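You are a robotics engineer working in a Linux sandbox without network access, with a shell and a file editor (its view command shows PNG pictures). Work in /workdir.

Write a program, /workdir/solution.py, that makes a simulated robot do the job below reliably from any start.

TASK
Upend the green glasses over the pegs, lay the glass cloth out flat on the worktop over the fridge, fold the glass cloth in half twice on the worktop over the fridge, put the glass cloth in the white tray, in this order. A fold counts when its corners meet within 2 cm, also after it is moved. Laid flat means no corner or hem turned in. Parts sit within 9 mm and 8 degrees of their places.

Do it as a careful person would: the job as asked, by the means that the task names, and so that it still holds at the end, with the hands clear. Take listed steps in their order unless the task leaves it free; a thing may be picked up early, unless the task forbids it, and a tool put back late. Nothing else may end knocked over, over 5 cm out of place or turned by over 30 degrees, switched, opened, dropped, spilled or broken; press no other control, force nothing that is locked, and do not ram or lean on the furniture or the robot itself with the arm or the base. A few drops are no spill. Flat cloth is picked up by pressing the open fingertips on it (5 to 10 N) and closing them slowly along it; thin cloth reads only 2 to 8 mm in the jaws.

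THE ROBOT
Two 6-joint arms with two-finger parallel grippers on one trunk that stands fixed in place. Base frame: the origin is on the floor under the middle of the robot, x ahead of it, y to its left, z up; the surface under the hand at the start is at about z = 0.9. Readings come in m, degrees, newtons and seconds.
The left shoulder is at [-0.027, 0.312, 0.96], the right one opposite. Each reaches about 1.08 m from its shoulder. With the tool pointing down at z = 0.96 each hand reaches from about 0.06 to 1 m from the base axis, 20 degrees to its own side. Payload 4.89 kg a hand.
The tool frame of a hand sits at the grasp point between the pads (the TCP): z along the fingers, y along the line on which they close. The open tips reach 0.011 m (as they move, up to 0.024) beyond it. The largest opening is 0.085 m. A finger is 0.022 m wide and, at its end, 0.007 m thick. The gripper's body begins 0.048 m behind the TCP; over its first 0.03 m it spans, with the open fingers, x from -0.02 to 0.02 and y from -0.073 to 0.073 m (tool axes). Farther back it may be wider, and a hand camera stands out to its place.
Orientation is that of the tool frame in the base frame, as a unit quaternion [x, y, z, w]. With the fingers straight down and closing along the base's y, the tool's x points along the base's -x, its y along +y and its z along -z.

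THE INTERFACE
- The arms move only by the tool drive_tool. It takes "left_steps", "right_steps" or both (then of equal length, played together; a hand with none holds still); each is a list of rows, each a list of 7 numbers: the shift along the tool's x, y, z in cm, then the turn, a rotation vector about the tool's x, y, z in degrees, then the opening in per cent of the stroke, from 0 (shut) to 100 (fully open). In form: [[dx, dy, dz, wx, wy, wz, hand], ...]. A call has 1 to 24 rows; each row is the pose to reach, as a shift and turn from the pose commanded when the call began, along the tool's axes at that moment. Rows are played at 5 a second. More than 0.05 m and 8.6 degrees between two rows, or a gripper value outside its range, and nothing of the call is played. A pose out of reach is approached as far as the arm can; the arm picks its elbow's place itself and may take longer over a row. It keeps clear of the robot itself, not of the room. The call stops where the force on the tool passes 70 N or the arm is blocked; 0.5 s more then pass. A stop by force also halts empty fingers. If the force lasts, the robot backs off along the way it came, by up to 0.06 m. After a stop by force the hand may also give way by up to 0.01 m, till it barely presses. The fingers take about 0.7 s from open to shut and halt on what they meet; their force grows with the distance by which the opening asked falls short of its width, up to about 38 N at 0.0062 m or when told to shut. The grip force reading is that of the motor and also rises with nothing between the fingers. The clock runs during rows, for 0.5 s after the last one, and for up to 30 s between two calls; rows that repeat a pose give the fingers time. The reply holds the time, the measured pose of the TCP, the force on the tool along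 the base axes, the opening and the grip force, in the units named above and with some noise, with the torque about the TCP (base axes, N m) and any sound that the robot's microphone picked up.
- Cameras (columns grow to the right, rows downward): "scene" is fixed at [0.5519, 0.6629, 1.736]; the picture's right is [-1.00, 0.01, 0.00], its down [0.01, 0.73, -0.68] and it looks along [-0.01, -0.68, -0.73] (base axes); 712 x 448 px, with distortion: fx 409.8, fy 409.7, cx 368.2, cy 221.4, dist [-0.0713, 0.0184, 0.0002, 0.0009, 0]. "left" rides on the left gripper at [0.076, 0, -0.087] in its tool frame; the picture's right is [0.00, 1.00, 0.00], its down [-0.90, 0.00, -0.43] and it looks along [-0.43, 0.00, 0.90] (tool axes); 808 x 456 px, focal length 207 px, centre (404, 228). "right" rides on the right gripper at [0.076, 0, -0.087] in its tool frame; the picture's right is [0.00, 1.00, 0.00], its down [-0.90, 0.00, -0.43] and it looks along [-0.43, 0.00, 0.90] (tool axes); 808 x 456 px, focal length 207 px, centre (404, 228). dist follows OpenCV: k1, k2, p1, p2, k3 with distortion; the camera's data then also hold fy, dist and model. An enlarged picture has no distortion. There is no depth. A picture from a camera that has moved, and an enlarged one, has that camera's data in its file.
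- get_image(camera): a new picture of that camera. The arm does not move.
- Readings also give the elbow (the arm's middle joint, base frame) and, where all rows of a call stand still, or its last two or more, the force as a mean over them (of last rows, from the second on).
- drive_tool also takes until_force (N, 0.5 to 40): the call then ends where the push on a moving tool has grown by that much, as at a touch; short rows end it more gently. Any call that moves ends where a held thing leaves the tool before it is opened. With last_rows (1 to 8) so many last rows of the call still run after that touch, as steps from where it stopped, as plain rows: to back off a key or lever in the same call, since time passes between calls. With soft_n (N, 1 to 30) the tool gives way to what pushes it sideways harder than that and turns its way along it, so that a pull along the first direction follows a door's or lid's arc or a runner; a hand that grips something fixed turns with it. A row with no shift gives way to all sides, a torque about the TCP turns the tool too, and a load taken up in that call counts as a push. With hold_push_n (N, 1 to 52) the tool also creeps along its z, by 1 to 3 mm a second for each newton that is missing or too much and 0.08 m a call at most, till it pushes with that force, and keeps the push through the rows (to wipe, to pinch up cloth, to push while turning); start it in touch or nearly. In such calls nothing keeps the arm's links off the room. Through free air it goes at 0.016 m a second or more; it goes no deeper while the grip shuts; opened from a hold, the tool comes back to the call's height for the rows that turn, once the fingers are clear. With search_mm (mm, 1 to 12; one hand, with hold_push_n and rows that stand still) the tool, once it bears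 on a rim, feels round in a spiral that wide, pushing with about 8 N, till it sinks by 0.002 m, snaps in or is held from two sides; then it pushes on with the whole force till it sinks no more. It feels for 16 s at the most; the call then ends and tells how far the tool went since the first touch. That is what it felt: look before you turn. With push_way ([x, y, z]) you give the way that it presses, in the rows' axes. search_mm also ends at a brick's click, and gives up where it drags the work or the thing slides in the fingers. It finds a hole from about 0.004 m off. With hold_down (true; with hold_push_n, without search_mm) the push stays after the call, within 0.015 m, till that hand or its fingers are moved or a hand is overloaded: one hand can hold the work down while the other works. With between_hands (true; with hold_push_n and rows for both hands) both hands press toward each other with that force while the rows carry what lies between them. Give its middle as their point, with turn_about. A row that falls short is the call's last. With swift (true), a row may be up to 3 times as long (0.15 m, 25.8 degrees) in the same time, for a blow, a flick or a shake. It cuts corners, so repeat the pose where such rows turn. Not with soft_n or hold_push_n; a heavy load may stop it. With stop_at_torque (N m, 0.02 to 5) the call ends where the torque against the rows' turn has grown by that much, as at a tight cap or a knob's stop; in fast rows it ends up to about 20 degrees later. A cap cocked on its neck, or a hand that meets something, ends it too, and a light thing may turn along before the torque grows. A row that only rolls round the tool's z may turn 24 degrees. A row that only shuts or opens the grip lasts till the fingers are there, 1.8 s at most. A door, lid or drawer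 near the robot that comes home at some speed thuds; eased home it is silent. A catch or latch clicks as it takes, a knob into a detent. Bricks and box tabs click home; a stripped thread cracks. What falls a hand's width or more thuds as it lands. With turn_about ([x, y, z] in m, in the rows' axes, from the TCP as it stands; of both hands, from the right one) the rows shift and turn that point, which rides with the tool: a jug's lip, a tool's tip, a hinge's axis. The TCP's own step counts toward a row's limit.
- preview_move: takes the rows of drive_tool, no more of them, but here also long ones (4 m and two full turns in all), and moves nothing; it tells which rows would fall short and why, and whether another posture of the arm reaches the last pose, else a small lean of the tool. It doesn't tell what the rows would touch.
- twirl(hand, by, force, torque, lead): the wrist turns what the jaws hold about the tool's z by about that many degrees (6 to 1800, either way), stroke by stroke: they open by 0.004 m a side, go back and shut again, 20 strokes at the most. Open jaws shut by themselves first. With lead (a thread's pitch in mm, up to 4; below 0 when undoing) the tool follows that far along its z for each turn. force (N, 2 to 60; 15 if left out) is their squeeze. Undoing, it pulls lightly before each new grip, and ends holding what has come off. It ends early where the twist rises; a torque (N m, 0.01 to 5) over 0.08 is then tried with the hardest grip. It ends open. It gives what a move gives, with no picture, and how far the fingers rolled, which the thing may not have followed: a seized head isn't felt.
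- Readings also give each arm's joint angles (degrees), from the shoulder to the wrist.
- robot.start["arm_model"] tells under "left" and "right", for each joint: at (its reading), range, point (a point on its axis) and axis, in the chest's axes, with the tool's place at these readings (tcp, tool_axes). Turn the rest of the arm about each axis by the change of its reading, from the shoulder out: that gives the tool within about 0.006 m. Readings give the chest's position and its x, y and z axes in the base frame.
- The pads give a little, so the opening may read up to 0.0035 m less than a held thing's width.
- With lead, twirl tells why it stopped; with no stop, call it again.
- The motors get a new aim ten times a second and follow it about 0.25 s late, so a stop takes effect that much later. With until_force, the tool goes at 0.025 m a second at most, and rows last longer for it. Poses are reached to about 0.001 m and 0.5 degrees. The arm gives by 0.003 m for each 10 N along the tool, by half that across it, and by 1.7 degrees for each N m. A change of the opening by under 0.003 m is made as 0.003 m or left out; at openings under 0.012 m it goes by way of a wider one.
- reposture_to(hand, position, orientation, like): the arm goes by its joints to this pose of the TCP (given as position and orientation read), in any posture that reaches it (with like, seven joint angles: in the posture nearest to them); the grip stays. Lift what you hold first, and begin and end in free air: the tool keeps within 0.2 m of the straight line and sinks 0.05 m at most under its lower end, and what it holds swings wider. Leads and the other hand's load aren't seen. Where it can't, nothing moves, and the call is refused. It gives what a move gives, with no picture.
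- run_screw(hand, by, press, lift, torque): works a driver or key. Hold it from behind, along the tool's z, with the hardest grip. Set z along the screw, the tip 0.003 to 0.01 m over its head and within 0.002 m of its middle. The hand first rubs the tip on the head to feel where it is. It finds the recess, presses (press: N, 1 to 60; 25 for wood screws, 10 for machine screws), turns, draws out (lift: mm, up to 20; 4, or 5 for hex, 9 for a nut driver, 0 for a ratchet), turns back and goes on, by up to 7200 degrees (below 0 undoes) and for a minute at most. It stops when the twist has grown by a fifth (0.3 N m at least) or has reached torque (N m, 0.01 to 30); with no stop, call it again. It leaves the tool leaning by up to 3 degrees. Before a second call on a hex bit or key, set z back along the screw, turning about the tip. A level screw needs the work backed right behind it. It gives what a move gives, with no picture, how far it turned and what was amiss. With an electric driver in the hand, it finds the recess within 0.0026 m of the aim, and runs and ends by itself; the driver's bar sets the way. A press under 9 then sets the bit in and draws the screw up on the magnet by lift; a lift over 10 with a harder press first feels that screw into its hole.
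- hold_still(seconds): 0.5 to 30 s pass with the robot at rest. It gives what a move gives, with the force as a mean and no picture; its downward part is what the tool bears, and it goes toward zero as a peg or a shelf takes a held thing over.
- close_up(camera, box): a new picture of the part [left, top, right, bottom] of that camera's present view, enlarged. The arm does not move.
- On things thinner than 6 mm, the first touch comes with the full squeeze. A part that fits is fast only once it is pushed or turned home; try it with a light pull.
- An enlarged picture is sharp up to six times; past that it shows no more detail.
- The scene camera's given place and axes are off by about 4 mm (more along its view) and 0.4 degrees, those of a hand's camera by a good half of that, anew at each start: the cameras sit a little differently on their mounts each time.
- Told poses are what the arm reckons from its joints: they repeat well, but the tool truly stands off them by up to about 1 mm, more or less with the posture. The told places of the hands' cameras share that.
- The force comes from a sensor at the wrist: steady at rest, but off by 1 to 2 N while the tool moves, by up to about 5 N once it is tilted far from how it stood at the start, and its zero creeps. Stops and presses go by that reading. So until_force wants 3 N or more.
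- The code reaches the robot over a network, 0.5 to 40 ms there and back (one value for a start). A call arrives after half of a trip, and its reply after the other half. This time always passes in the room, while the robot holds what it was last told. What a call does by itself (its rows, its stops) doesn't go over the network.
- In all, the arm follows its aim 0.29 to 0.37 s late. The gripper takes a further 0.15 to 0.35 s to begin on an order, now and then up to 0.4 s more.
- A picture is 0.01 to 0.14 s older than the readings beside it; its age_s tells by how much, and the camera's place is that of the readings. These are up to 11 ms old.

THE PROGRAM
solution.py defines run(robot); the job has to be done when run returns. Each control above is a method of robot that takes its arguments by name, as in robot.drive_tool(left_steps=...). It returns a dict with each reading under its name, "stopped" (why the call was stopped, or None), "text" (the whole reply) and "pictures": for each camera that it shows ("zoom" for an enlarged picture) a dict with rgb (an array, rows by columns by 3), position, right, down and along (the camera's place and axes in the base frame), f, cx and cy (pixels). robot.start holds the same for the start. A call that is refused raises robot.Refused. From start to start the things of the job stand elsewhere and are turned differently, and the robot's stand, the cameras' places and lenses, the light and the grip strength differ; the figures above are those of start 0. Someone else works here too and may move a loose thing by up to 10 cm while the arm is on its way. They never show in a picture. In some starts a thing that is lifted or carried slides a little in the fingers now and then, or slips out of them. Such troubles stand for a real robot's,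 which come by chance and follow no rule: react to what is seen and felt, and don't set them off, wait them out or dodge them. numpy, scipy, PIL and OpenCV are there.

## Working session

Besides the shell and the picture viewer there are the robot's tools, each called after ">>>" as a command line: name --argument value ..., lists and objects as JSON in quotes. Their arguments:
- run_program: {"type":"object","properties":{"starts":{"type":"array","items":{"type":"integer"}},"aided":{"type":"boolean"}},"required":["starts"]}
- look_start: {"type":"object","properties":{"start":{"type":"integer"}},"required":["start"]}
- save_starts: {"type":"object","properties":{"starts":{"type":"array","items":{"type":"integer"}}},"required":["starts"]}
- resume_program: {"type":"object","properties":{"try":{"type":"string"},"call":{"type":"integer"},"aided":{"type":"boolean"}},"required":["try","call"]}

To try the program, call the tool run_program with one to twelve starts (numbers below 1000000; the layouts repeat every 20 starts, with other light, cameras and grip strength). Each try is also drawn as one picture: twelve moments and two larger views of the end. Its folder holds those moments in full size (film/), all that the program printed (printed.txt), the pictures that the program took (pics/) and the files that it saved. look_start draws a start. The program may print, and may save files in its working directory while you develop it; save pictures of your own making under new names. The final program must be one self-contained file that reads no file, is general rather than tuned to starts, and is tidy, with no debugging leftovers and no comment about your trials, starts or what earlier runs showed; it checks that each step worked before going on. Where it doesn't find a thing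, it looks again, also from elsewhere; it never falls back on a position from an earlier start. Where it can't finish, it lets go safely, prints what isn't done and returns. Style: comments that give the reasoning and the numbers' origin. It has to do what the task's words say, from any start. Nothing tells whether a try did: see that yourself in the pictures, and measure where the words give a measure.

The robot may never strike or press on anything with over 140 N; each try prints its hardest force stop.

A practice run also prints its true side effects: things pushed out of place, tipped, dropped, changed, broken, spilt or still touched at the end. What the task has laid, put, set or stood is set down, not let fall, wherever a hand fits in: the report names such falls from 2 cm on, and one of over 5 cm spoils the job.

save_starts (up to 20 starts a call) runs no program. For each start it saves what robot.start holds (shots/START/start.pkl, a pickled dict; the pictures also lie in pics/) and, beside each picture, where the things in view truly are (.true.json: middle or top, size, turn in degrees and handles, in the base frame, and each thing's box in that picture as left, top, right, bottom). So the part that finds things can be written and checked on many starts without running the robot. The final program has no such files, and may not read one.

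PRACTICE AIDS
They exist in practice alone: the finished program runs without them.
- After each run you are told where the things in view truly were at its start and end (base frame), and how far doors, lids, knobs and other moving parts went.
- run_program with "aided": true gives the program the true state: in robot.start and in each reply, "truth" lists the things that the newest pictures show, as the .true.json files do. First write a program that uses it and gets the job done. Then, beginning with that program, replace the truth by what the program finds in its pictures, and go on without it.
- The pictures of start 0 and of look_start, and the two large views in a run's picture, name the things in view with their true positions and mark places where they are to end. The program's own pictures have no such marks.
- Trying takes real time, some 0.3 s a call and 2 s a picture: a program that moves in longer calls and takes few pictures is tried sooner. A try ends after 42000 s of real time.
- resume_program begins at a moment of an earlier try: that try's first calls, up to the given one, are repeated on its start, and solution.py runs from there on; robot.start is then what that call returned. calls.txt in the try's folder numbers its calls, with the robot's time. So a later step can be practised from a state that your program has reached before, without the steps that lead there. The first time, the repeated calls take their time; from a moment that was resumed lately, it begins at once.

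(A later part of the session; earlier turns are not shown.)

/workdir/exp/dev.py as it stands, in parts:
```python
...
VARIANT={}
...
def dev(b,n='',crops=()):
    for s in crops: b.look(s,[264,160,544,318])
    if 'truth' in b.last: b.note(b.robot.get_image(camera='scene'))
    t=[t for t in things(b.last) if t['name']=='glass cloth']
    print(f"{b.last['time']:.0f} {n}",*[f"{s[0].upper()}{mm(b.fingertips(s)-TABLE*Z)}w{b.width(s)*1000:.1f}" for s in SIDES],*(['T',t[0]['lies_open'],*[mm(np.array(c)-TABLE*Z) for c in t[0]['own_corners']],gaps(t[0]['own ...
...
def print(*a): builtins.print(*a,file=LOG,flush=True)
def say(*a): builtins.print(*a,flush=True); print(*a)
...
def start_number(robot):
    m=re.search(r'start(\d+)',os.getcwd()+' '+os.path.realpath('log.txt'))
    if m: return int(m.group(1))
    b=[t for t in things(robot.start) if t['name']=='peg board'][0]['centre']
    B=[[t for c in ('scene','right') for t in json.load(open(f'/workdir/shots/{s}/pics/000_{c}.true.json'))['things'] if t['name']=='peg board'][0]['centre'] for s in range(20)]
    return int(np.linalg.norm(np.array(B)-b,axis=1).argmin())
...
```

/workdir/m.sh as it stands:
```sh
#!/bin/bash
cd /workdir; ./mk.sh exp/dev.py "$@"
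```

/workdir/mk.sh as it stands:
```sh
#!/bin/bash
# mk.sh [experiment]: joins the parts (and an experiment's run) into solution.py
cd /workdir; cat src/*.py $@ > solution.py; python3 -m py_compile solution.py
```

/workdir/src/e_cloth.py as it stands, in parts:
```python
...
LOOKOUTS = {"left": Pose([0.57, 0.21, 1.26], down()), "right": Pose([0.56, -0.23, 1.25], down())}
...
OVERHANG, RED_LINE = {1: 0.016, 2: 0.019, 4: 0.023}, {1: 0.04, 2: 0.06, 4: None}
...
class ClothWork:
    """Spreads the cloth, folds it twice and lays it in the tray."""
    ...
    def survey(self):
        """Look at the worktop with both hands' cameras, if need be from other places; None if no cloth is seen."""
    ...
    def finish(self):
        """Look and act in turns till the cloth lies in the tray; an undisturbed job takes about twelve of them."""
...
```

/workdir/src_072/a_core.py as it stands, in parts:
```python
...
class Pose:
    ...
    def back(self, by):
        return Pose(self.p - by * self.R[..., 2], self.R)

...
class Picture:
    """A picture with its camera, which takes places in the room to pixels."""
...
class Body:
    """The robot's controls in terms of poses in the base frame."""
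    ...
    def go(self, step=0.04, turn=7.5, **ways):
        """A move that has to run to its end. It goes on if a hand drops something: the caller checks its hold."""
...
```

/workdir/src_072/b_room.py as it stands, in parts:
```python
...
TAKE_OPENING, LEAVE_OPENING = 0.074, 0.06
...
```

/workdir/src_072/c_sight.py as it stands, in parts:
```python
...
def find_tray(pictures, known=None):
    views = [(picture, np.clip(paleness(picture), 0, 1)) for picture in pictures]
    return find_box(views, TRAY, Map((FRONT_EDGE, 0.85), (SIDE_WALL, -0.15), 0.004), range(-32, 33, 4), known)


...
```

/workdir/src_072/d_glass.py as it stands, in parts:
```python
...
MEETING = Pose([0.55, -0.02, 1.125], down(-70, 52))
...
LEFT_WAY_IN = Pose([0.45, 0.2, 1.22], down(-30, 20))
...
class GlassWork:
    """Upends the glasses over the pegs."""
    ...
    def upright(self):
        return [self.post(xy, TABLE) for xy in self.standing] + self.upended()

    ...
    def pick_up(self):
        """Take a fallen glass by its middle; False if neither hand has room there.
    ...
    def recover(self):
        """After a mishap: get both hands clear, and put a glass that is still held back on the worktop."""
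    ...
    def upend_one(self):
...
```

>>> run_program --starts '[1000,1001,1003,1005,1007,1008,1009,1011,1012,1014,1018,1006]' --aided true

```text
start 1000: the program crashed; ended at 22 s after 13 calls; force stops 0; side effects: none; picture: runs/073_start1000/film.png
truly, at the start (base frame, m): peg board middle [0.861, -0.254, 0.947], turned -72.0 degrees; green juice glass middle [0.638, -0.128, 0.97], turned -93.0 degrees; green juice glass middle [0.671, -0.285, 0.97], turned -112.0 degrees; green juice glass middle [0.689, -0.37, 0.97], turned -83.0 degrees; green juice glass middle [0.68, -0.442, 0.97], turned -90.0 degrees; green juice glass middle [0.675, -0.522, 0.97], turned -99.0 degrees; glass cloth middle [0.473, -0.271, 0.916], its own corners [[0.364, -0.347, 0.901], [0.594, -0.361, 0.903], [0.588, -0.199, 0.901], [0.357, -0.215, 0.901]], 28% lying open; worktop over the fridge top [0.57, 0.06, 0.9], turned -90.0 degrees; cloth tray top [0.454, -0.483, 0.904], turned -1.0 degrees; white tray middle [0.454, -0.483, 0.915], turned -1.0 degrees
truly, at the end (base frame, m): peg board middle [0.861, -0.254, 0.947], turned -72.0 degrees; green juice glass middle [0.639, -0.128, 0.97], turned -98.0 degrees; green juice glass middle [0.671, -0.285, 0.97], turned -112.0 degrees; green juice glass middle [0.689, -0.37, 0.97], turned -83.0 degrees; green juice glass middle [0.68, -0.442, 0.97], turned -90.0 degrees; green juice glass middle [0.675, -0.522, 0.97], turned -99.0 degrees; glass cloth middle [0.473, -0.271, 0.916], its own corners [[0.364, -0.347, 0.901], [0.594, -0.361, 0.903], [0.588, -0.199, 0.901], [0.357, -0.215, 0.901]], 28% lying open; worktop over the fridge top [0.57, 0.06, 0.9], turned -90.0 degrees; cloth tray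 top [0.454, -0.483, 0.904], turned -1.0 degrees; small wine glass middle [0.62, 0.495, 0.976], turned -90.0 degrees; teaspoon middle [0.65, 0.415, 0.907], turned -4.0 degrees; dimpled highball glass middle [0.625, 0.61, 0.968], turned -70.0 degrees
truly, parts that move: kitchen scale tare button slides from 0 (shut) to 2 (open) mm: -0 at the start, -0 to -0 on the way, -0 at the end
{'pleat': 'across'}
Traceback (most recent call last):
  File "solution.py", line 2019, in run
    say(VARIANT); cloth_only(robot)
                  ~~~~~~~~~~^^^^^^^
  File "solution.py", line 2011, in cloth_only
    g.take(xy,yaw); spot=np.array([.93,.0]); g.hover(spot,TABLE); g.set_down(TABLE); g.standing.append(spot)
    ~~~~~~^^^^^^^^
  File "solution.py", line 1011, in take
    self.check_hold("right")
    ~~~~~~~~~~~~~~~^^^^^^^^^
  File "solution.py", line 960, in check_hold
    raise Trouble("the %s hand holds no glass" % side)
<run_path>.Trouble: the right hand holds no glass

start 1001: the program crashed; ended at 24 s after 13 calls; force stops 0; side effects: pegs glass0 is still touched; picture: runs/073_start1001/film.png
truly, at the start (base frame, m): peg board middle [0.844, -0.355, 0.947], turned -86.0 degrees; green juice glass middle [0.727, -0.176, 0.97], turned -108.0 degrees; green juice glass middle [0.656, -0.282, 0.97], turned -66.0 degrees; green juice glass middle [0.716, -0.363, 0.97], turned -56.0 degrees; green juice glass middle [0.658, -0.448, 0.97], turned -85.0 degrees; green juice glass middle [0.699, -0.54, 0.97], turned -74.0 degrees; glass cloth middle [0.473, -0.271, 0.916], its own corners [[0.364, -0.347, 0.901], [0.594, -0.361, 0.903], [0.588, -0.199, 0.901], [0.357, -0.215, 0.901]], 28% lying open; worktop over the fridge top [0.57, 0.06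, 0.9], turned -90.0 degrees; cloth tray top [0.477, -0.482, 0.904], turned 2.0 degrees; white tray middle [0.477, -0.482, 0.915], turned 2.0 degrees
truly, at the end (base frame, m): peg board middle [0.844, -0.355, 0.947], turned -86.0 degrees; green juice glass middle [0.868, -0.025, 1.145], turned -107.0 degrees; green juice glass middle [0.656, -0.282, 0.97], turned -66.0 degrees; green juice glass middle [0.716, -0.363, 0.97], turned -56.0 degrees; green juice glass middle [0.658, -0.448, 0.97], turned -85.0 degrees; green juice glass middle [0.699, -0.54, 0.97], turned -74.0 degrees; glass cloth middle [0.473, -0.271, 0.916], its own corners [[0.364, -0.347, 0.901], [0.594, -0.361, 0.903], [0.588, -0.199, 0.901], [0.357, -0.215, 0.901]], 28% lying open; worktop over the fridge top [0.57, 0.06, 0.9], turned -90.0 degrees; cloth tray top [0.477, -0.482, 0.904], turned 2.0 degrees; fridge wall switch middle [1.084, 0.0, 1.125], turned to -0.0 degrees (shut 0.0, open 14.0); small wine glass middle [0.62, 0.495, 0.976], turned -90.0 degrees; kitchen scale tare button middle [0.864, 0.205, 0.919], slid to -0.0 (shut 0.0, open 0.002); teaspoon middle [0.65, 0.415, 0.907], turned -4.0 degrees; kitchen scale middle [0.95, 0.26, 0.909], turned -90.0 degrees; dimpled highball glass middle [0.625, 0.61, 0.968], turned -70.0 degrees
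truly, parts that move: fridge wall switch turns from 0 (shut) to 14 (open) degrees: -0 at the start, -0 to -0 on the way, -0 at the end; kitchen scale tare button slides from 0 (shut) to 2 (open) mm: -0 at the start, -0 to -0 on the way, -0 at the end
{'pleat': 'along'}
Traceback (most recent call last):
  File "solution.py", line 2019, in run
    say(VARIANT); cloth_only(robot)
                  ~~~~~~~~~~^^^^^^^
  File "solution.py", line 2011, in cloth_only
    g.take(xy,yaw); spot=np.array([.93,.0]); g.hover(spot,TABLE); g.set_down(TABLE); g.standing.append(spot)
                                             ~~~~~~~^^^^^^^^^^^^
  File "solution.py", line 1095, in hover
    self.body.go(right=Pose(at(xy, CARRY), down(yaw, self.lean)))
    ~~~~~~~~~~~~^^^^^^^^^^^^^^^^^^^^^^^^^^^^^^^^^^^^^^^^^^^^^^^^^
  File "solution.py", line 318, in go
    raise Trouble(stopped)
<run_path>.Trouble: the right hand fell short

start 1003: the program crashed; ended at 24 s after 13 calls; force stops 0; side effects: pegs glass0 is still touched; picture: runs/073_start1003/film.png
truly, at the start (base frame, m): peg board middle [0.872, -0.247, 0.947], turned -78.0 degrees; green juice glass middle [0.712, -0.091, 0.97], turned -89.0 degrees; green juice glass middle [0.641, -0.271, 0.97], turned -94.0 degrees; green juice glass middle [0.694, -0.336, 0.97], turned -87.0 degrees; green juice glass middle [0.719, -0.447, 0.97], turned -81.0 degrees; green juice glass middle [0.706, -0.533, 0.97], turned -79.0 degrees; glass cloth middle [0.473, -0.271, 0.916], its own corners [[0.364, -0.347, 0.901], [0.594, -0.361, 0.903], [0.588, -0.199, 0.901], [0.357, -0.215, 0.901]], 28% lying open; worktop over the fridge top [0.57, 0.06, 0.9], turned -90.0 degrees; cloth tray top [0.494, -0.49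, 0.904], turned -1.0 degrees; white tray middle [0.494, -0.49, 0.915], turned -1.0 degrees
truly, at the end (base frame, m): peg board middle [0.872, -0.247, 0.947], turned -78.0 degrees; green juice glass middle [0.868, -0.026, 1.145], turned -81.0 degrees; green juice glass middle [0.641, -0.271, 0.97], turned -94.0 degrees; green juice glass middle [0.694, -0.336, 0.97], turned -87.0 degrees; green juice glass middle [0.719, -0.447, 0.97], turned -81.0 degrees; green juice glass middle [0.706, -0.533, 0.97], turned -79.0 degrees; glass cloth middle [0.473, -0.271, 0.916], its own corners [[0.364, -0.347, 0.901], [0.594, -0.361, 0.903], [0.588, -0.199, 0.901], [0.357, -0.215, 0.901]], 28% lying open; worktop over the fridge top [0.57, 0.06, 0.9], turned -90.0 degrees; cloth tray top [0.494, -0.49, 0.904], turned -1.0 degrees; fridge wall switch middle [1.084, 0.0, 1.125], turned to -0.0 degrees (shut 0.0, open 14.0); small wine glass middle [0.62, 0.495, 0.976], turned -90.0 degrees; kitchen scale tare button middle [0.864, 0.205, 0.919], slid to -0.0 (shut 0.0, open 0.002); teaspoon middle [0.65, 0.415, 0.907], turned -4.0 degrees; kitchen scale middle [0.95, 0.26, 0.909], turned -90.0 degrees; dimpled highball glass middle [0.625, 0.61, 0.968], turned -70.0 degrees
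truly, parts that move: fridge wall switch turns from 0 (shut) to 14 (open) degrees: -0 at the start, -0 to -0 on the way, -0 at the end; kitchen scale tare button slides from 0 (shut) to 2 (open) mm: -0 at the start, -0 to -0 on the way, -0 at the end
{'pleat': 'along'}
Traceback (most recent call last):
  File "solution.py", line 2019, in run
    say(VARIANT); cloth_only(robot)
                  ~~~~~~~~~~^^^^^^^
  File "solution.py", line 2011, in cloth_only
    g.take(xy,yaw); spot=np.array([.93,.0]); g.hover(spot,TABLE); g.set_down(TABLE); g.standing.append(spot)
                                             ~~~~~~~^^^^^^^^^^^^
  File "solution.py", line 1095, in hover
    self.body.go(right=Pose(at(xy, CARRY), down(yaw, self.lean)))
    ~~~~~~~~~~~~^^^^^^^^^^^^^^^^^^^^^^^^^^^^^^^^^^^^^^^^^^^^^^^^^
  File "solution.py", line 318, in go
    raise Trouble(stopped)
<run_path>.Trouble: the right hand fell short

start 1005: the program crashed; ended at 24 s after 13 calls; force stops 0; side effects: pegs glass0 is still touched; picture: runs/073_start1005/film.png
truly, at the start (base frame, m): peg board middle [0.778, -0.285, 0.947], turned -85.0 degrees; green juice glass middle [0.666, -0.118, 0.97], turned -74.0 degrees; green juice glass middle [0.677, -0.292, 0.97], turned -89.0 degrees; green juice glass middle [0.66, -0.364, 0.97], turned -89.0 degrees; green juice glass middle [0.667, -0.443, 0.97], turned -97.0 degrees; green juice glass middle [0.699, -0.557, 0.97], turned -88.0 degrees; glass cloth middle [0.473, -0.271, 0.916], its own corners [[0.364, -0.347, 0.901], [0.594, -0.36, 0.903], [0.588, -0.198, 0.901], [0.357, -0.215, 0.901]], 28% lying open; worktop over the fridge top [0.57, 0.06, 0.9], turned -90.0 degrees; cloth tray top [0.481, -0.485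, 0.904], turned 0.0 degrees; white tray middle [0.481, -0.485, 0.915], turned 0.0 degrees
truly, at the end (base frame, m): peg board middle [0.778, -0.285, 0.947], turned -85.0 degrees; green juice glass middle [0.868, -0.025, 1.145], turned -74.0 degrees; green juice glass middle [0.677, -0.292, 0.97], turned -89.0 degrees; green juice glass middle [0.66, -0.364, 0.97], turned -89.0 degrees; green juice glass middle [0.667, -0.443, 0.97], turned -97.0 degrees; green juice glass middle [0.699, -0.557, 0.97], turned -88.0 degrees; glass cloth middle [0.473, -0.271, 0.916], its own corners [[0.364, -0.347, 0.901], [0.594, -0.36, 0.903], [0.588, -0.198, 0.901], [0.357, -0.215, 0.901]], 28% lying open; worktop over the fridge top [0.57, 0.06, 0.9], turned -90.0 degrees; cloth tray top [0.481, -0.485, 0.904], turned 0.0 degrees; fridge wall switch middle [1.084, 0.0, 1.125], turned to -0.0 degrees (shut 0.0, open 14.0); small wine glass middle [0.62, 0.495, 0.976], turned -90.0 degrees; kitchen scale tare button middle [0.864, 0.205, 0.919], slid to -0.0 (shut 0.0, open 0.002); teaspoon middle [0.65, 0.415, 0.907], turned -4.0 degrees; kitchen scale middle [0.95, 0.26, 0.909], turned -90.0 degrees; dimpled highball glass middle [0.625, 0.61, 0.968], turned -70.0 degrees
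truly, parts that move: fridge wall switch turns from 0 (shut) to 14 (open) degrees: -0 at the start, -0 to -0 on the way, -0 at the end; kitchen scale tare button slides from 0 (shut) to 2 (open) mm: -0 at the start, -0 to -0 on the way, -0 at the end
{'pleat': 'along'}
Traceback (most recent call last):
  File "solution.py", line 2019, in run
    say(VARIANT); cloth_only(robot)
                  ~~~~~~~~~~^^^^^^^
  File "solution.py", line 2011, in cloth_only
    g.take(xy,yaw); spot=np.array([.93,.0]); g.hover(spot,TABLE); g.set_down(TABLE); g.standing.append(spot)
                                             ~~~~~~~^^^^^^^^^^^^
  File "solution.py", line 1095, in hover
    self.body.go(right=Pose(at(xy, CARRY), down(yaw, self.lean)))
    ~~~~~~~~~~~~^^^^^^^^^^^^^^^^^^^^^^^^^^^^^^^^^^^^^^^^^^^^^^^^^
  File "solution.py", line 318, in go
    raise Trouble(stopped)
<run_path>.Trouble: the right hand fell short

start 1007: the program crashed; ended at 23 s after 13 calls; force stops 0; side effects: pegs glass0 is still touched; picture: runs/073_start1007/film.png
truly, at the start (base frame, m): peg board middle [0.789, -0.341, 0.947], turned -89.0 degrees; green juice glass middle [0.657, -0.084, 0.97], turned -127.0 degrees; green juice glass middle [0.692, -0.269, 0.97], turned -107.0 degrees; green juice glass middle [0.696, -0.351, 0.97], turned -88.0 degrees; green juice glass middle [0.704, -0.444, 0.97], turned -85.0 degrees; green juice glass middle [0.676, -0.528, 0.97], turned -77.0 degrees; glass cloth middle [0.473, -0.271, 0.916], its own corners [[0.364, -0.347, 0.901], [0.594, -0.361, 0.903], [0.588, -0.199, 0.901], [0.357, -0.215, 0.901]], 28% lying open; worktop over the fridge top [0.57, 0.06, 0.9], turned -90.0 degrees; cloth tray top [0.496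, -0.486, 0.904], turned 0.0 degrees; white tray middle [0.496, -0.486, 0.915], turned 0.0 degrees
truly, at the end (base frame, m): peg board middle [0.789, -0.341, 0.947], turned -89.0 degrees; green juice glass middle [0.867, -0.026, 1.145], turned -128.0 degrees; green juice glass middle [0.692, -0.269, 0.97], turned -107.0 degrees; green juice glass middle [0.696, -0.351, 0.97], turned -88.0 degrees; green juice glass middle [0.704, -0.444, 0.97], turned -85.0 degrees; green juice glass middle [0.676, -0.528, 0.97], turned -77.0 degrees; glass cloth middle [0.473, -0.271, 0.916], its own corners [[0.364, -0.347, 0.901], [0.594, -0.361, 0.903], [0.588, -0.199, 0.901], [0.357, -0.215, 0.901]], 28% lying open; worktop over the fridge top [0.57, 0.06, 0.9], turned -90.0 degrees; cloth tray top [0.496, -0.486, 0.904], turned 0.0 degrees; fridge wall switch middle [1.084, 0.0, 1.125], turned to -0.0 degrees (shut 0.0, open 14.0); small wine glass middle [0.62, 0.495, 0.976], turned -90.0 degrees; kitchen scale tare button middle [0.864, 0.205, 0.919], slid to -0.0 (shut 0.0, open 0.002); teaspoon middle [0.65, 0.415, 0.907], turned -4.0 degrees; kitchen scale middle [0.95, 0.26, 0.909], turned -90.0 degrees; dimpled highball glass middle [0.625, 0.61, 0.968], turned -70.0 degrees
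truly, parts that move: fridge wall switch turns from 0 (shut) to 14 (open) degrees: -0 at the start, -0 to -0 on the way, -0 at the end; kitchen scale tare button slides from 0 (shut) to 2 (open) mm: -0 at the start, -0 to -0 on the way, -0 at the end
{'pleat': 'along'}
Traceback (most recent call last):
  File "solution.py", line 2019, in run
    say(VARIANT); cloth_only(robot)
                  ~~~~~~~~~~^^^^^^^
  File "solution.py", line 2011, in cloth_only
    g.take(xy,yaw); spot=np.array([.93,.0]); g.hover(spot,TABLE); g.set_down(TABLE); g.standing.append(spot)
                                             ~~~~~~~^^^^^^^^^^^^
  File "solution.py", line 1095, in hover
    self.body.go(right=Pose(at(xy, CARRY), down(yaw, self.lean)))
    ~~~~~~~~~~~~^^^^^^^^^^^^^^^^^^^^^^^^^^^^^^^^^^^^^^^^^^^^^^^^^
  File "solution.py", line 318, in go
    raise Trouble(stopped)
<run_path>.Trouble: the right hand fell short

start 1008: the program crashed; ended at 23 s after 13 calls; force stops 0; side effects: pegs glass0 is still touched; picture: runs/073_start1008/film.png
truly, at the start (base frame, m): peg board middle [0.878, -0.253, 0.947], turned -71.0 degrees; green juice glass middle [0.691, -0.169, 0.97], turned -112.0 degrees; green juice glass middle [0.734, -0.26, 0.97], turned -104.0 degrees; green juice glass middle [0.724, -0.355, 0.97], turned -76.0 degrees; green juice glass middle [0.701, -0.437, 0.97], turned -95.0 degrees; green juice glass middle [0.667, -0.529, 0.97], turned -84.0 degrees; glass cloth middle [0.473, -0.271, 0.916], its own corners [[0.364, -0.347, 0.901], [0.594, -0.361, 0.903], [0.588, -0.199, 0.901], [0.357, -0.215, 0.901]], 28% lying open; worktop over the fridge top [0.57, 0.06, 0.9], turned -90.0 degrees; cloth tray top [0.484,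 -0.485, 0.904], turned 3.0 degrees; white tray middle [0.484, -0.485, 0.915], turned 3.0 degrees
truly, at the end (base frame, m): peg board middle [0.878, -0.253, 0.947], turned -71.0 degrees; green juice glass middle [0.863, -0.026, 1.142], turned -105.0 degrees; green juice glass middle [0.734, -0.26, 0.97], turned -104.0 degrees; green juice glass middle [0.724, -0.355, 0.97], turned -76.0 degrees; green juice glass middle [0.701, -0.437, 0.97], turned -95.0 degrees; green juice glass middle [0.667, -0.529, 0.97], turned -84.0 degrees; glass cloth middle [0.473, -0.271, 0.916], its own corners [[0.364, -0.347, 0.901], [0.594, -0.361, 0.903], [0.588, -0.199, 0.901], [0.357, -0.215, 0.901]], 28% lying open; worktop over the fridge top [0.57, 0.06, 0.9], turned -90.0 degrees; cloth tray top [0.484, -0.485, 0.904], turned 3.0 degrees; fridge wall switch middle [1.084, 0.0, 1.125], turned to -0.0 degrees (shut 0.0, open 14.0); small wine glass middle [0.62, 0.495, 0.976], turned -90.0 degrees; kitchen scale tare button middle [0.864, 0.205, 0.919], slid to -0.0 (shut 0.0, open 0.002); teaspoon middle [0.65, 0.415, 0.907], turned -4.0 degrees; kitchen scale middle [0.95, 0.26, 0.909], turned -90.0 degrees; dimpled highball glass middle [0.625, 0.61, 0.968], turned -70.0 degrees
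truly, parts that move: fridge wall switch turns from 0 (shut) to 14 (open) degrees: -0 at the start, -0 to -0 on the way, -0 at the end; kitchen scale tare button slides from 0 (shut) to 2 (open) mm: -0 at the start, -0 to -0 on the way, -0 at the end
{'pleat': 'across'}
Traceback (most recent call last):
  File "solution.py", line 2019, in run
    say(VARIANT); cloth_only(robot)
                  ~~~~~~~~~~^^^^^^^
  File "solution.py", line 2011, in cloth_only
    g.take(xy,yaw); spot=np.array([.93,.0]); g.hover(spot,TABLE); g.set_down(TABLE); g.standing.append(spot)
                                             ~~~~~~~^^^^^^^^^^^^
  File "solution.py", line 1095, in hover
    self.body.go(right=Pose(at(xy, CARRY), down(yaw, self.lean)))
    ~~~~~~~~~~~~^^^^^^^^^^^^^^^^^^^^^^^^^^^^^^^^^^^^^^^^^^^^^^^^^
  File "solution.py", line 318, in go
    raise Trouble(stopped)
<run_path>.Trouble: the right hand fell short

start 1009: the program crashed; ended at 23 s after 13 calls; force stops 0; side effects: pegs glass0 is still touched; picture: runs/073_start1009/film.png
truly, at the start (base frame, m): peg board middle [0.872, -0.307, 0.947], turned -106.0 degrees; green juice glass middle [0.566, -0.104, 0.97], turned -54.0 degrees; green juice glass middle [0.739, -0.254, 0.97], turned -87.0 degrees; green juice glass middle [0.713, -0.361, 0.97], turned -125.0 degrees; green juice glass middle [0.716, -0.437, 0.97], turned -89.0 degrees; green juice glass middle [0.696, -0.531, 0.97], turned -107.0 degrees; glass cloth middle [0.473, -0.271, 0.916], its own corners [[0.364, -0.347, 0.901], [0.594, -0.36, 0.903], [0.588, -0.198, 0.901], [0.357, -0.215, 0.901]], 28% lying open; worktop over the fridge top [0.57, 0.06, 0.9], turned -90.0 degrees; cloth tray top [0.48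, -0.494, 0.904], turned 0.0 degrees; white tray middle [0.48, -0.494, 0.915], turned 0.0 degrees
truly, at the end (base frame, m): peg board middle [0.872, -0.307, 0.947], turned -106.0 degrees; green juice glass middle [0.867, -0.027, 1.145], turned -55.0 degrees; green juice glass middle [0.739, -0.254, 0.97], turned -87.0 degrees; green juice glass middle [0.713, -0.361, 0.97], turned -125.0 degrees; green juice glass middle [0.716, -0.437, 0.97], turned -89.0 degrees; green juice glass middle [0.696, -0.531, 0.97], turned -107.0 degrees; glass cloth middle [0.473, -0.271, 0.916], its own corners [[0.364, -0.347, 0.901], [0.594, -0.36, 0.903], [0.588, -0.198, 0.901], [0.357, -0.215, 0.901]], 28% lying open; worktop over the fridge top [0.57, 0.06, 0.9], turned -90.0 degrees; cloth tray top [0.48, -0.494, 0.904], turned 0.0 degrees; fridge wall switch middle [1.084, 0.0, 1.125], turned to -0.0 degrees (shut 0.0, open 14.0); small wine glass middle [0.62, 0.495, 0.976], turned -90.0 degrees; kitchen scale tare button middle [0.864, 0.205, 0.919], slid to -0.0 (shut 0.0, open 0.002); teaspoon middle [0.65, 0.415, 0.907], turned -4.0 degrees; kitchen scale middle [0.95, 0.26, 0.909], turned -90.0 degrees; dimpled highball glass middle [0.625, 0.61, 0.968], turned -70.0 degrees
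truly, parts that move: kitchen scale tare button slides from 0 (shut) to 2 (open) mm: -0 at the start, -0 to -0 on the way, -0 at the end; fridge wall switch turns from 0 (shut) to 14 (open) degrees: -0 at the start, -0 to -0 on the way, -0 at the end
{'pleat': 'along'}
Traceback (most recent call last):
  File "solution.py", line 2019, in run
    say(VARIANT); cloth_only(robot)
                  ~~~~~~~~~~^^^^^^^
  File "solution.py", line 2011, in cloth_only
    g.take(xy,yaw); spot=np.array([.93,.0]); g.hover(spot,TABLE); g.set_down(TABLE); g.standing.append(spot)
                                             ~~~~~~~^^^^^^^^^^^^
  File "solution.py", line 1095, in hover
    self.body.go(right=Pose(at(xy, CARRY), down(yaw, self.lean)))
    ~~~~~~~~~~~~^^^^^^^^^^^^^^^^^^^^^^^^^^^^^^^^^^^^^^^^^^^^^^^^^
  File "solution.py", line 318, in go
    raise Trouble(stopped)
<run_path>.Trouble: the right hand fell short

start 1011: the program crashed; ended at 24 s after 13 calls; force stops 0; side effects: pegs glass0 is still touched; picture: runs/073_start1011/film.png
truly, at the start (base frame, m): peg board middle [0.834, -0.344, 0.947], turned -92.0 degrees; green juice glass middle [0.662, -0.16, 0.97], turned -101.0 degrees; green juice glass middle [0.689, -0.271, 0.97], turned -104.0 degrees; green juice glass middle [0.657, -0.339, 0.97], turned -89.0 degrees; green juice glass middle [0.727, -0.347, 0.97], turned -86.0 degrees; green juice glass middle [0.73, -0.499, 0.97], turned -121.0 degrees; glass cloth middle [0.473, -0.271, 0.916], its own corners [[0.364, -0.347, 0.901], [0.594, -0.36, 0.903], [0.588, -0.198, 0.901], [0.357, -0.215, 0.901]], 28% lying open; worktop over the fridge top [0.57, 0.06, 0.9], turned -90.0 degrees; cloth tray top [0.491, -0.493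, 0.904], turned -2.0 degrees; white tray middle [0.491, -0.493, 0.915], turned -2.0 degrees
truly, at the end (base frame, m): peg board middle [0.834, -0.344, 0.947], turned -92.0 degrees; green juice glass middle [0.865, -0.027, 1.145], turned -104.0 degrees; green juice glass middle [0.689, -0.271, 0.97], turned -104.0 degrees; green juice glass middle [0.657, -0.339, 0.97], turned -89.0 degrees; green juice glass middle [0.727, -0.347, 0.97], turned -86.0 degrees; green juice glass middle [0.73, -0.499, 0.97], turned -121.0 degrees; glass cloth middle [0.473, -0.271, 0.916], its own corners [[0.364, -0.347, 0.901], [0.594, -0.36, 0.903], [0.588, -0.198, 0.901], [0.357, -0.215, 0.901]], 28% lying open; worktop over the fridge top [0.57, 0.06, 0.9], turned -90.0 degrees; cloth tray top [0.491, -0.493, 0.904], turned -2.0 degrees; fridge wall switch middle [1.084, 0.0, 1.125], turned to -0.0 degrees (shut 0.0, open 14.0); small wine glass middle [0.62, 0.495, 0.976], turned -90.0 degrees; kitchen scale tare button middle [0.864, 0.205, 0.919], slid to -0.0 (shut 0.0, open 0.002); teaspoon middle [0.65, 0.415, 0.907], turned -4.0 degrees; kitchen scale middle [0.95, 0.26, 0.909], turned -90.0 degrees; dimpled highball glass middle [0.625, 0.61, 0.968], turned -70.0 degrees
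truly, parts that move: kitchen scale tare button slides from 0 (shut) to 2 (open) mm: -0 at the start, -0 to -0 on the way, -0 at the end; fridge wall switch turns from 0 (shut) to 14 (open) degrees: -0 at the start, -0 to -0 on the way, -0 at the end
{'pleat': 'along'}
Traceback (most recent call last):
  File "solution.py", line 2019, in run
    say(VARIANT); cloth_only(robot)
                  ~~~~~~~~~~^^^^^^^
  File "solution.py", line 2011, in cloth_only
    g.take(xy,yaw); spot=np.array([.93,.0]); g.hover(spot,TABLE); g.set_down(TABLE); g.standing.append(spot)
                                             ~~~~~~~^^^^^^^^^^^^
  File "solution.py", line 1095, in hover
    self.body.go(right=Pose(at(xy, CARRY), down(yaw, self.lean)))
    ~~~~~~~~~~~~^^^^^^^^^^^^^^^^^^^^^^^^^^^^^^^^^^^^^^^^^^^^^^^^^
  File "solution.py", line 318, in go
    raise Trouble(stopped)
<run_path>.Trouble: the right hand fell short

start 1012: the program crashed; ended at 23 s after 13 calls; force stops 0; side effects: pegs glass0 is still touched; picture: runs/073_start1012/film.png
truly, at the start (base frame, m): peg board middle [0.829, -0.344, 0.947], turned -73.0 degrees; green juice glass middle [0.687, -0.064, 0.97], turned -99.0 degrees; green juice glass middle [0.682, -0.258, 0.97], turned -96.0 degrees; green juice glass middle [0.675, -0.36, 0.97], turned -98.0 degrees; green juice glass middle [0.681, -0.441, 0.97], turned -104.0 degrees; green juice glass middle [0.697, -0.538, 0.97], turned -88.0 degrees; glass cloth middle [0.473, -0.271, 0.916], its own corners [[0.364, -0.347, 0.901], [0.594, -0.361, 0.903], [0.588, -0.199, 0.901], [0.357, -0.215, 0.901]], 28% lying open; worktop over the fridge top [0.57, 0.06, 0.9], turned -90.0 degrees; cloth tray top [0.49, -0.482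, 0.904], turned -2.0 degrees; white tray middle [0.49, -0.482, 0.915], turned -2.0 degrees
truly, at the end (base frame, m): peg board middle [0.829, -0.344, 0.947], turned -73.0 degrees; green juice glass middle [0.864, -0.025, 1.144], turned -101.0 degrees; green juice glass middle [0.682, -0.258, 0.97], turned -96.0 degrees; green juice glass middle [0.675, -0.36, 0.97], turned -98.0 degrees; green juice glass middle [0.681, -0.441, 0.97], turned -104.0 degrees; green juice glass middle [0.697, -0.538, 0.97], turned -88.0 degrees; glass cloth middle [0.473, -0.271, 0.916], its own corners [[0.364, -0.347, 0.901], [0.594, -0.361, 0.903], [0.588, -0.199, 0.901], [0.357, -0.215, 0.901]], 28% lying open; worktop over the fridge top [0.57, 0.06, 0.9], turned -90.0 degrees; cloth tray top [0.49, -0.482, 0.904], turned -2.0 degrees; fridge wall switch middle [1.084, 0.0, 1.125], turned to -0.0 degrees (shut 0.0, open 14.0); small wine glass middle [0.62, 0.495, 0.976], turned -90.0 degrees; kitchen scale tare button middle [0.864, 0.205, 0.919], slid to -0.0 (shut 0.0, open 0.002); teaspoon middle [0.65, 0.415, 0.907], turned -4.0 degrees; kitchen scale middle [0.95, 0.26, 0.909], turned -90.0 degrees; dimpled highball glass middle [0.625, 0.61, 0.968], turned -70.0 degrees
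truly, parts that move: fridge wall switch turns from 0 (shut) to 14 (open) degrees: -0 at the start, -0 to -0 on the way, -0 at the end; kitchen scale tare button slides from 0 (shut) to 2 (open) mm: -0 at the start, -0 to -0 on the way, -0 at the end
{'pleat': 'across'}
Traceback (most recent call last):
  File "solution.py", line 2019, in run
    say(VARIANT); cloth_only(robot)
                  ~~~~~~~~~~^^^^^^^
  File "solution.py", line 2011, in cloth_only
    g.take(xy,yaw); spot=np.array([.93,.0]); g.hover(spot,TABLE); g.set_down(TABLE); g.standing.append(spot)
                                             ~~~~~~~^^^^^^^^^^^^
  File "solution.py", line 1095, in hover
    self.body.go(right=Pose(at(xy, CARRY), down(yaw, self.lean)))
    ~~~~~~~~~~~~^^^^^^^^^^^^^^^^^^^^^^^^^^^^^^^^^^^^^^^^^^^^^^^^^
  File "solution.py", line 318, in go
    raise Trouble(stopped)
<run_path>.Trouble: the right hand fell short

start 1014: the program crashed; ended at 22 s after 13 calls; force stops 0; side effects: pegs glass0 is still touched; picture: runs/073_start1014/film.png
truly, at the start (base frame, m): peg board middle [0.769, -0.394, 0.947], turned -92.0 degrees; green juice glass middle [0.618, -0.175, 0.97], turned -90.0 degrees; green juice glass middle [0.683, -0.269, 0.97], turned -84.0 degrees; green juice glass middle [0.673, -0.343, 0.97], turned -80.0 degrees; green juice glass middle [0.68, -0.437, 0.97], turned -91.0 degrees; green juice glass middle [0.675, -0.551, 0.97], turned -102.0 degrees; glass cloth middle [0.473, -0.271, 0.916], its own corners [[0.364, -0.347, 0.901], [0.594, -0.361, 0.903], [0.588, -0.199, 0.901], [0.357, -0.215, 0.901]], 28% lying open; worktop over the fridge top [0.57, 0.06, 0.9], turned -90.0 degrees; cloth tray top [0.49, -0.488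, 0.904], turned 3.0 degrees; white tray middle [0.49, -0.488, 0.915], turned 3.0 degrees
truly, at the end (base frame, m): peg board middle [0.769, -0.394, 0.947], turned -92.0 degrees; green juice glass middle [0.871, -0.025, 1.145], turned -90.0 degrees; green juice glass middle [0.683, -0.269, 0.97], turned -84.0 degrees; green juice glass middle [0.673, -0.343, 0.97], turned -80.0 degrees; green juice glass middle [0.68, -0.437, 0.97], turned -91.0 degrees; green juice glass middle [0.675, -0.551, 0.97], turned -102.0 degrees; glass cloth middle [0.473, -0.271, 0.916], its own corners [[0.364, -0.347, 0.901], [0.594, -0.361, 0.903], [0.588, -0.199, 0.901], [0.357, -0.215, 0.901]], 28% lying open; worktop over the fridge top [0.57, 0.06, 0.9], turned -90.0 degrees; cloth tray top [0.49, -0.488, 0.904], turned 3.0 degrees; fridge wall switch middle [1.084, 0.0, 1.125], turned to -0.0 degrees (shut 0.0, open 14.0); small wine glass middle [0.62, 0.495, 0.976], turned -90.0 degrees; kitchen scale tare button middle [0.864, 0.205, 0.919], slid to -0.0 (shut 0.0, open 0.002); kitchen scale middle [0.95, 0.26, 0.909], turned -90.0 degrees; teaspoon middle [0.65, 0.415, 0.907], turned -4.0 degrees; dimpled highball glass middle [0.625, 0.61, 0.968], turned -70.0 degrees
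truly, parts that move: fridge wall switch turns from 0 (shut) to 14 (open) degrees: -0 at the start, -0 to -0 on the way, -0 at the end; kitchen scale tare button slides from 0 (shut) to 2 (open) mm: -0 at the start, -0 to -0 on the way, -0 at the end
{'pleat': 'across'}
Traceback (most recent call last):
  File "solution.py", line 2019, in run
    say(VARIANT); cloth_only(robot)
                  ~~~~~~~~~~^^^^^^^
  File "solution.py", line 2011, in cloth_only
    g.take(xy,yaw); spot=np.array([.93,.0]); g.hover(spot,TABLE); g.set_down(TABLE); g.standing.append(spot)
                                             ~~~~~~~^^^^^^^^^^^^
  File "solution.py", line 1095, in hover
    self.body.go(right=Pose(at(xy, CARRY), down(yaw, self.lean)))
    ~~~~~~~~~~~~^^^^^^^^^^^^^^^^^^^^^^^^^^^^^^^^^^^^^^^^^^^^^^^^^
  File "solution.py", line 318, in go
    raise Trouble(stopped)
<run_path>.Trouble: the right hand fell short

start 1018: the program crashed; ended at 23 s after 13 calls; force stops 0; side effects: pegs glass0 is still touched; picture: runs/073_start1018/film.png
truly, at the start (base frame, m): peg board middle [0.769, -0.329, 0.947], turned -91.0 degrees; green juice glass middle [0.58, -0.124, 0.97], turned -59.0 degrees; green juice glass middle [0.683, -0.271, 0.97], turned -103.0 degrees; green juice glass middle [0.687, -0.349, 0.97], turned -93.0 degrees; green juice glass middle [0.677, -0.435, 0.97], turned -100.0 degrees; green juice glass middle [0.681, -0.549, 0.97], turned -73.0 degrees; glass cloth middle [0.473, -0.271, 0.916], its own corners [[0.364, -0.347, 0.901], [0.594, -0.361, 0.903], [0.588, -0.199, 0.901], [0.357, -0.215, 0.901]], 28% lying open; worktop over the fridge top [0.57, 0.06, 0.9], turned -90.0 degrees; cloth tray top [0.482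, -0.49, 0.904], turned 2.0 degrees; white tray middle [0.482, -0.49, 0.915], turned 2.0 degrees
truly, at the end (base frame, m): peg board middle [0.769, -0.329, 0.947], turned -91.0 degrees; green juice glass middle [0.861, -0.024, 1.145], turned -59.0 degrees; green juice glass middle [0.683, -0.271, 0.97], turned -103.0 degrees; green juice glass middle [0.687, -0.349, 0.97], turned -93.0 degrees; green juice glass middle [0.677, -0.435, 0.97], turned -100.0 degrees; green juice glass middle [0.681, -0.549, 0.97], turned -73.0 degrees; glass cloth middle [0.473, -0.271, 0.916], its own corners [[0.364, -0.347, 0.901], [0.594, -0.361, 0.903], [0.588, -0.199, 0.901], [0.357, -0.215, 0.901]], 28% lying open; worktop over the fridge top [0.57, 0.06, 0.9], turned -90.0 degrees; cloth tray top [0.482, -0.49, 0.904], turned 2.0 degrees; fridge wall switch middle [1.084, 0.0, 1.125], turned to -0.0 degrees (shut 0.0, open 14.0); small wine glass middle [0.62, 0.495, 0.976], turned -90.0 degrees; kitchen scale tare button middle [0.864, 0.205, 0.919], slid to -0.0 (shut 0.0, open 0.002); teaspoon middle [0.65, 0.415, 0.907], turned -4.0 degrees; kitchen scale middle [0.95, 0.26, 0.909], turned -90.0 degrees; dimpled highball glass middle [0.625, 0.61, 0.968], turned -70.0 degrees
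truly, parts that move: kitchen scale tare button slides from 0 (shut) to 2 (open) mm: -0 at the start, -0 to -0 on the way, -0 at the end; fridge wall switch turns from 0 (shut) to 14 (open) degrees: -0 at the start, -0 to -0 on the way, -0 at the end
{'pleat': 'across'}
Traceback (most recent call last):
  File "solution.py", line 2019, in run
    say(VARIANT); cloth_only(robot)
                  ~~~~~~~~~~^^^^^^^
  File "solution.py", line 2011, in cloth_only
    g.take(xy,yaw); spot=np.array([.93,.0]); g.hover(spot,TABLE); g.set_down(TABLE); g.standing.append(spot)
                                             ~~~~~~~^^^^^^^^^^^^
  File "solution.py", line 1095, in hover
    self.body.go(right=Pose(at(xy, CARRY), down(yaw, self.lean)))
    ~~~~~~~~~~~~^^^^^^^^^^^^^^^^^^^^^^^^^^^^^^^^^^^^^^^^^^^^^^^^^
  File "solution.py", line 318, in go
    raise Trouble(stopped)
<run_path>.Trouble: the right hand fell short

start 1006: the program crashed; ended at 23 s after 13 calls; force stops 0; side effects: pegs glass0 is still touched; picture: runs/073_start1006/film.png
truly, at the start (base frame, m): peg board middle [0.842, -0.25, 0.947], turned -95.0 degrees; green juice glass middle [0.573, -0.119, 0.97], turned -103.0 degrees; green juice glass middle [0.634, -0.285, 0.97], turned -99.0 degrees; green juice glass middle [0.738, -0.34, 0.97], turned -130.0 degrees; green juice glass middle [0.707, -0.425, 0.97], turned -96.0 degrees; green juice glass middle [0.741, -0.53, 0.97], turned -116.0 degrees; glass cloth middle [0.473, -0.271, 0.916], its own corners [[0.364, -0.347, 0.901], [0.594, -0.361, 0.903], [0.588, -0.199, 0.901], [0.357, -0.215, 0.901]], 28% lying open; worktop over the fridge top [0.57, 0.06, 0.9], turned -90.0 degrees; cloth tray top [0.48, -0.478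, 0.904], turned 2.0 degrees; white tray middle [0.48, -0.478, 0.915], turned 2.0 degrees
truly, at the end (base frame, m): peg board middle [0.842, -0.25, 0.947], turned -95.0 degrees; green juice glass middle [0.863, -0.025, 1.145], turned -103.0 degrees; green juice glass middle [0.634, -0.285, 0.97], turned -99.0 degrees; green juice glass middle [0.738, -0.34, 0.97], turned -130.0 degrees; green juice glass middle [0.707, -0.425, 0.97], turned -96.0 degrees; green juice glass middle [0.741, -0.53, 0.97], turned -116.0 degrees; glass cloth middle [0.473, -0.271, 0.916], its own corners [[0.364, -0.347, 0.901], [0.594, -0.361, 0.903], [0.588, -0.199, 0.901], [0.357, -0.215, 0.901]], 28% lying open; worktop over the fridge top [0.57, 0.06, 0.9], turned -90.0 degrees; cloth tray top [0.48, -0.478, 0.904], turned 2.0 degrees; fridge wall switch middle [1.084, 0.0, 1.125], turned to -0.0 degrees (shut 0.0, open 14.0); small wine glass middle [0.62, 0.495, 0.976], turned -90.0 degrees; kitchen scale tare button middle [0.864, 0.205, 0.919], slid to -0.0 (shut 0.0, open 0.002); teaspoon middle [0.65, 0.415, 0.907], turned -4.0 degrees; kitchen scale middle [0.95, 0.26, 0.909], turned -90.0 degrees; dimpled highball glass middle [0.625, 0.61, 0.968], turned -70.0 degrees
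truly, parts that move: kitchen scale tare button slides from 0 (shut) to 2 (open) mm: -0 at the start, -0 to -0 on the way, -0 at the end; fridge wall switch turns from 0 (shut) to 14 (open) degrees: -0 at the start, -0 to -0 on the way, -0 at the end
{'pleat': 'across'}
Traceback (most recent call last):
  File "solution.py", line 2019, in run
    say(VARIANT); cloth_only(robot)
                  ~~~~~~~~~~^^^^^^^
  File "solution.py", line 2011, in cloth_only
    g.take(xy,yaw); spot=np.array([.93,.0]); g.hover(spot,TABLE); g.set_down(TABLE); g.standing.append(spot)
                                             ~~~~~~~^^^^^^^^^^^^
  File "solution.py", line 1095, in hover
    self.body.go(right=Pose(at(xy, CARRY), down(yaw, self.lean)))
    ~~~~~~~~~~~~^^^^^^^^^^^^^^^^^^^^^^^^^^^^^^^^^^^^^^^^^^^^^^^^^
  File "solution.py", line 318, in go
    raise Trouble(stopped)
<run_path>.Trouble: the right hand fell short
```

```bash
cd /workdir && cat > exp/quick.py <<'E'
import traceback
def cloth_only(robot,turns=18):
    """upend only the nearest glass, then do the cloth"""
    global TURNS,plan_order
    TURNS=turns
    body=Body(robot); g=GlassWork(body)
    try:
        body.opening["left"] = TAKE_OPENING
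        body.go(left=[LEFT_WAY_IN, MEETING.back(0.12)])
        plan_order=lambda takes,puts,standing,pegs,others:(int(np.argmax([p[1] for p in standing])),int(np.argsort([p[1] for p in pegs])[-2]))
        for _ in range(4):
            g.survey()
            try:
                if g.lying is None or not g.pick_up(): g.upend_one()
            except Trouble as e: say('glass',str(e)[:40]); g.recover()
            if g.filled: break
        body.go(left=[LEFT_WAY_IN, LOOKOUTS["left"]])
        c=ClothWork(body,find_tray([Picture(robot.start['pictures']['right'])]),g.upright())
        print('== flat')
        c.finish(); say('Done',round(body.last['time']))
    except Exception as e:
        say('TROUBLE',repr(e)[:100],round(body.last['time'])); print(traceback.format_exc()[-900:]); dev(body,'trouble')
E
cat > exp/e50.py <<'E'
def run(robot):
    n=start_number(robot); VARIANT.update(pleat=('across','along')[n%2]); OVERHANG[4]=.03
    cloth_only(robot,4)
E
./m.sh exp/quick.py exp/e50.py
```

```text
(no output)
```

>>> run_program --starts '[1008,1009]' --aided true

```text
start 1008: the program ran to its end; ended at 162 s after 87 calls; force stops 0; side effects: none; picture: runs/074_start1008/film.png
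truly, at the start (base frame, m): peg board middle [0.878, -0.253, 0.947], turned -71.0 degrees; green juice glass middle [0.691, -0.169, 0.97], turned -112.0 degrees; green juice glass middle [0.734, -0.26, 0.97], turned -104.0 degrees; green juice glass middle [0.724, -0.355, 0.97], turned -76.0 degrees; green juice glass middle [0.701, -0.437, 0.97], turned -95.0 degrees; green juice glass middle [0.667, -0.529, 0.97], turned -84.0 degrees; glass cloth middle [0.473, -0.271, 0.916], its own corners [[0.364, -0.347, 0.901], [0.594, -0.361, 0.903], [0.588, -0.199, 0.901], [0.357, -0.215, 0.901]], 28% lying open; worktop over the fridge top [0.57, 0.06, 0.9], turned -90.0 degrees; cloth tray top [0.484, -0.485, 0.904], turned 3.0 degrees; white tray middle [0.484, -0.485, 0.915], turned 3.0 degrees
truly, at the end (base frame, m): peg board middle [0.878, -0.253, 0.947], turned -71.0 degrees; green juice glass middle [0.855, -0.186, 0.986], turned -83.0 degrees; green juice glass middle [0.734, -0.26, 0.97], turned -104.0 degrees; green juice glass middle [0.724, -0.355, 0.97], turned -76.0 degrees; green juice glass middle [0.701, -0.437, 0.97], turned -95.0 degrees; green juice glass middle [0.667, -0.529, 0.97], turned -84.0 degrees; glass cloth middle [0.527, 0.065, 0.901], its own corners [[0.362, -0.158, 0.901], [0.376, 0.281, 0.901], [0.687, 0.279, 0.901], [0.673, -0.159, 0.901]], 100% lying open; worktop over the fridge top [0.57, 0.06, 0.9], turned -90.0 degrees; cloth tray top [0.484, -0.485, 0.904], turned 3.0 degrees; teaspoon middle [0.65, 0.415, 0.907], turned -4.0 degrees; small wine glass middle [0.62, 0.495, 0.976], turned -90.0 degrees; kitchen scale tare button middle [0.864, 0.205, 0.919], slid to -0.0 (shut 0.0, open 0.002); white tray middle [0.484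, -0.485, 0.915], turned 3.0 degrees; dimpled highball glass middle [0.625, 0.61, 0.968], turned -70.0 degrees
truly, parts that move: fridge wall switch turns from 0 (shut) to 14 (open) degrees: -0 at the start, -0 to -0 on the way, -0 at the end; kitchen scale tare button slides from 0 (shut) to 2 (open) mm: -0 at the start, -0 to -0 on the way, -0 at the end; kettle switch turns from 0 (shut) to 14 (open) degrees: 0 at the start, 0 to 0 on the way, 0 at the end
TROUBLE Trouble('the cloth does not come right') 162

start 1009: the program ran to its end; ended at 168 s after 88 calls; force stops 0; side effects: none; picture: runs/074_start1009/film.png
truly, at the start (base frame, m): peg board middle [0.872, -0.307, 0.947], turned -106.0 degrees; green juice glass middle [0.566, -0.104, 0.97], turned -54.0 degrees; green juice glass middle [0.739, -0.254, 0.97], turned -87.0 degrees; green juice glass middle [0.713, -0.361, 0.97], turned -125.0 degrees; green juice glass middle [0.716, -0.437, 0.97], turned -89.0 degrees; green juice glass middle [0.696, -0.531, 0.97], turned -107.0 degrees; glass cloth middle [0.473, -0.271, 0.916], its own corners [[0.364, -0.347, 0.901], [0.594, -0.36, 0.903], [0.588, -0.198, 0.901], [0.357, -0.215, 0.901]], 28% lying open; worktop over the fridge top [0.57, 0.06, 0.9], turned -90.0 degrees; cloth tray top [0.48, -0.494, 0.904], turned 0.0 degrees; white tray middle [0.48, -0.494, 0.915], turned 0.0 degrees
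truly, at the end (base frame, m): peg board middle [0.872, -0.307, 0.947], turned -106.0 degrees; green juice glass middle [0.89, -0.236, 0.986], turned -125.0 degrees; green juice glass middle [0.739, -0.254, 0.97], turned -87.0 degrees; green juice glass middle [0.713, -0.361, 0.97], turned -125.0 degrees; green juice glass middle [0.716, -0.437, 0.97], turned -89.0 degrees; green juice glass middle [0.696, -0.531, 0.97], turned -107.0 degrees; glass cloth middle [0.543, 0.101, 0.903], its own corners [[0.314, 0.248, 0.904], [0.738, 0.252, 0.901], [0.751, -0.051, 0.909], [0.343, -0.06, 0.901]], 92% lying open; worktop over the fridge top [0.57, 0.06, 0.9], turned -90.0 degrees; cloth tray top [0.48, -0.494, 0.904], turned 0.0 degrees; kitchen scale tare button middle [0.864, 0.205, 0.919], slid to -0.0 (shut 0.0, open 0.002); kitchen scale middle [0.95, 0.26, 0.909], turned -90.0 degrees; teaspoon middle [0.65, 0.415, 0.907], turned -4.0 degrees; small wine glass middle [0.62, 0.495, 0.976], turned -90.0 degrees; fridge wall switch middle [1.084, 0.0, 1.125], turned to -0.0 degrees (shut 0.0, open 14.0); coaster middle [0.765, 0.53, 0.903], turned -82.0 degrees
truly, parts that move: kitchen scale tare button slides from 0 (shut) to 2 (open) mm: -0 at the start, -0 to -0 on the way, -0 at the end; fridge wall switch turns from 0 (shut) to 14 (open) degrees: -0 at the start, -0 to -0 on the way, -0 at the end
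TROUBLE Trouble('the cloth does not come right') 168
```

```bash
cd /workdir; for s in 1008 1009; do sed -n '/== flat/,$p' runs/074_start$s/log.txt | grep "pinched\|span\|hang\|laid\|   S " | cut -c1-150; done; K=330 python t_cn.py 74 "(1008,1009)" "(1,2,3)" 2>/dev/null
```

```text
   S 0.235 (127,224,142,230)
   S 0.416 (177,310,122,266) (455,-303)91L97 (624,-150)154S69
96 pinched L(586,-123,6)w52.0 R(456,-254,1)w2.4 T 0.43 (435,-278,3) (631,-147,3) (633,-44,2) (373,-170,1) D 307 259
101 pinched L(587,-123,1)w2.4 R(456,-254,1)w2.4 T 0.43 (435,-278,3) (620,-128,2) (651,-34,2) (373,-170,1) D 326 251
   span 0.365 [-0.2 -2.4 -0.4] [ 0.2  2.4 -0.4]
116 hang L(500,246,360)w2.4 R(499,-125,360)w2.4 T 0.11 (501,-156,361) (514,273,345) (495,299,109) (499,-135,100) D 520 476
122 laid L(350,243,8)w2.4 R(350,-122,8)w2.4 T 0.8 (352,-153,8) (369,270,5) (575,299,1) (591,-141,1) D 504 467
   S 0.795 (424,250,437,241) (589,-144)129L90 (573,294)-125S87
   S 0.949 (429,309,430,304) (358,-158)44S88 (668,-157)127L89 (681,274)-135S89 (377,271)-52L79
   S 0.249 (128,227,154,229) (592,-354)135S89
   S 0.424 (178,243,197,267) (441,-297)86L102 (627,-141)152S72
96 pinched L(589,-124,7)w51.9 R(442,-252,2)w6.3 T 0.42 (459,-281,4) (630,-142,3) (637,-37,1) (373,-160,1) D 302 258
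104 pinched L(589,-124,0)w2.7 R(442,-252,2)w6.0 T 0.41 (458,-281,4) (607,-147,1) (638,-34,2) (373,-160,1) D 306 234
   span 0.313 [ 0.4 -3.5 -0.3] [ 0.4  3.  -0.7]
116 hang L(500,220,360)w2.7 R(500,-100,360)w3.3 T 0.19 (528,-114,362) (523,226,349) (503,289,127) (506,-131,123) D 467 423
122 laid L(350,219,9)w2.7 R(351,-99,7)w3.3 T 0.7 (380,-112,10) (374,229,2) (556,274,4) (545,-135,1) D 424 402
   S 0.687 (402,229,410,218) (542,-138)130L89
   S 0.903 (422,311,410,304) (356,-160)50S89 (666,-142)131L89 (366,262)-52L88
```

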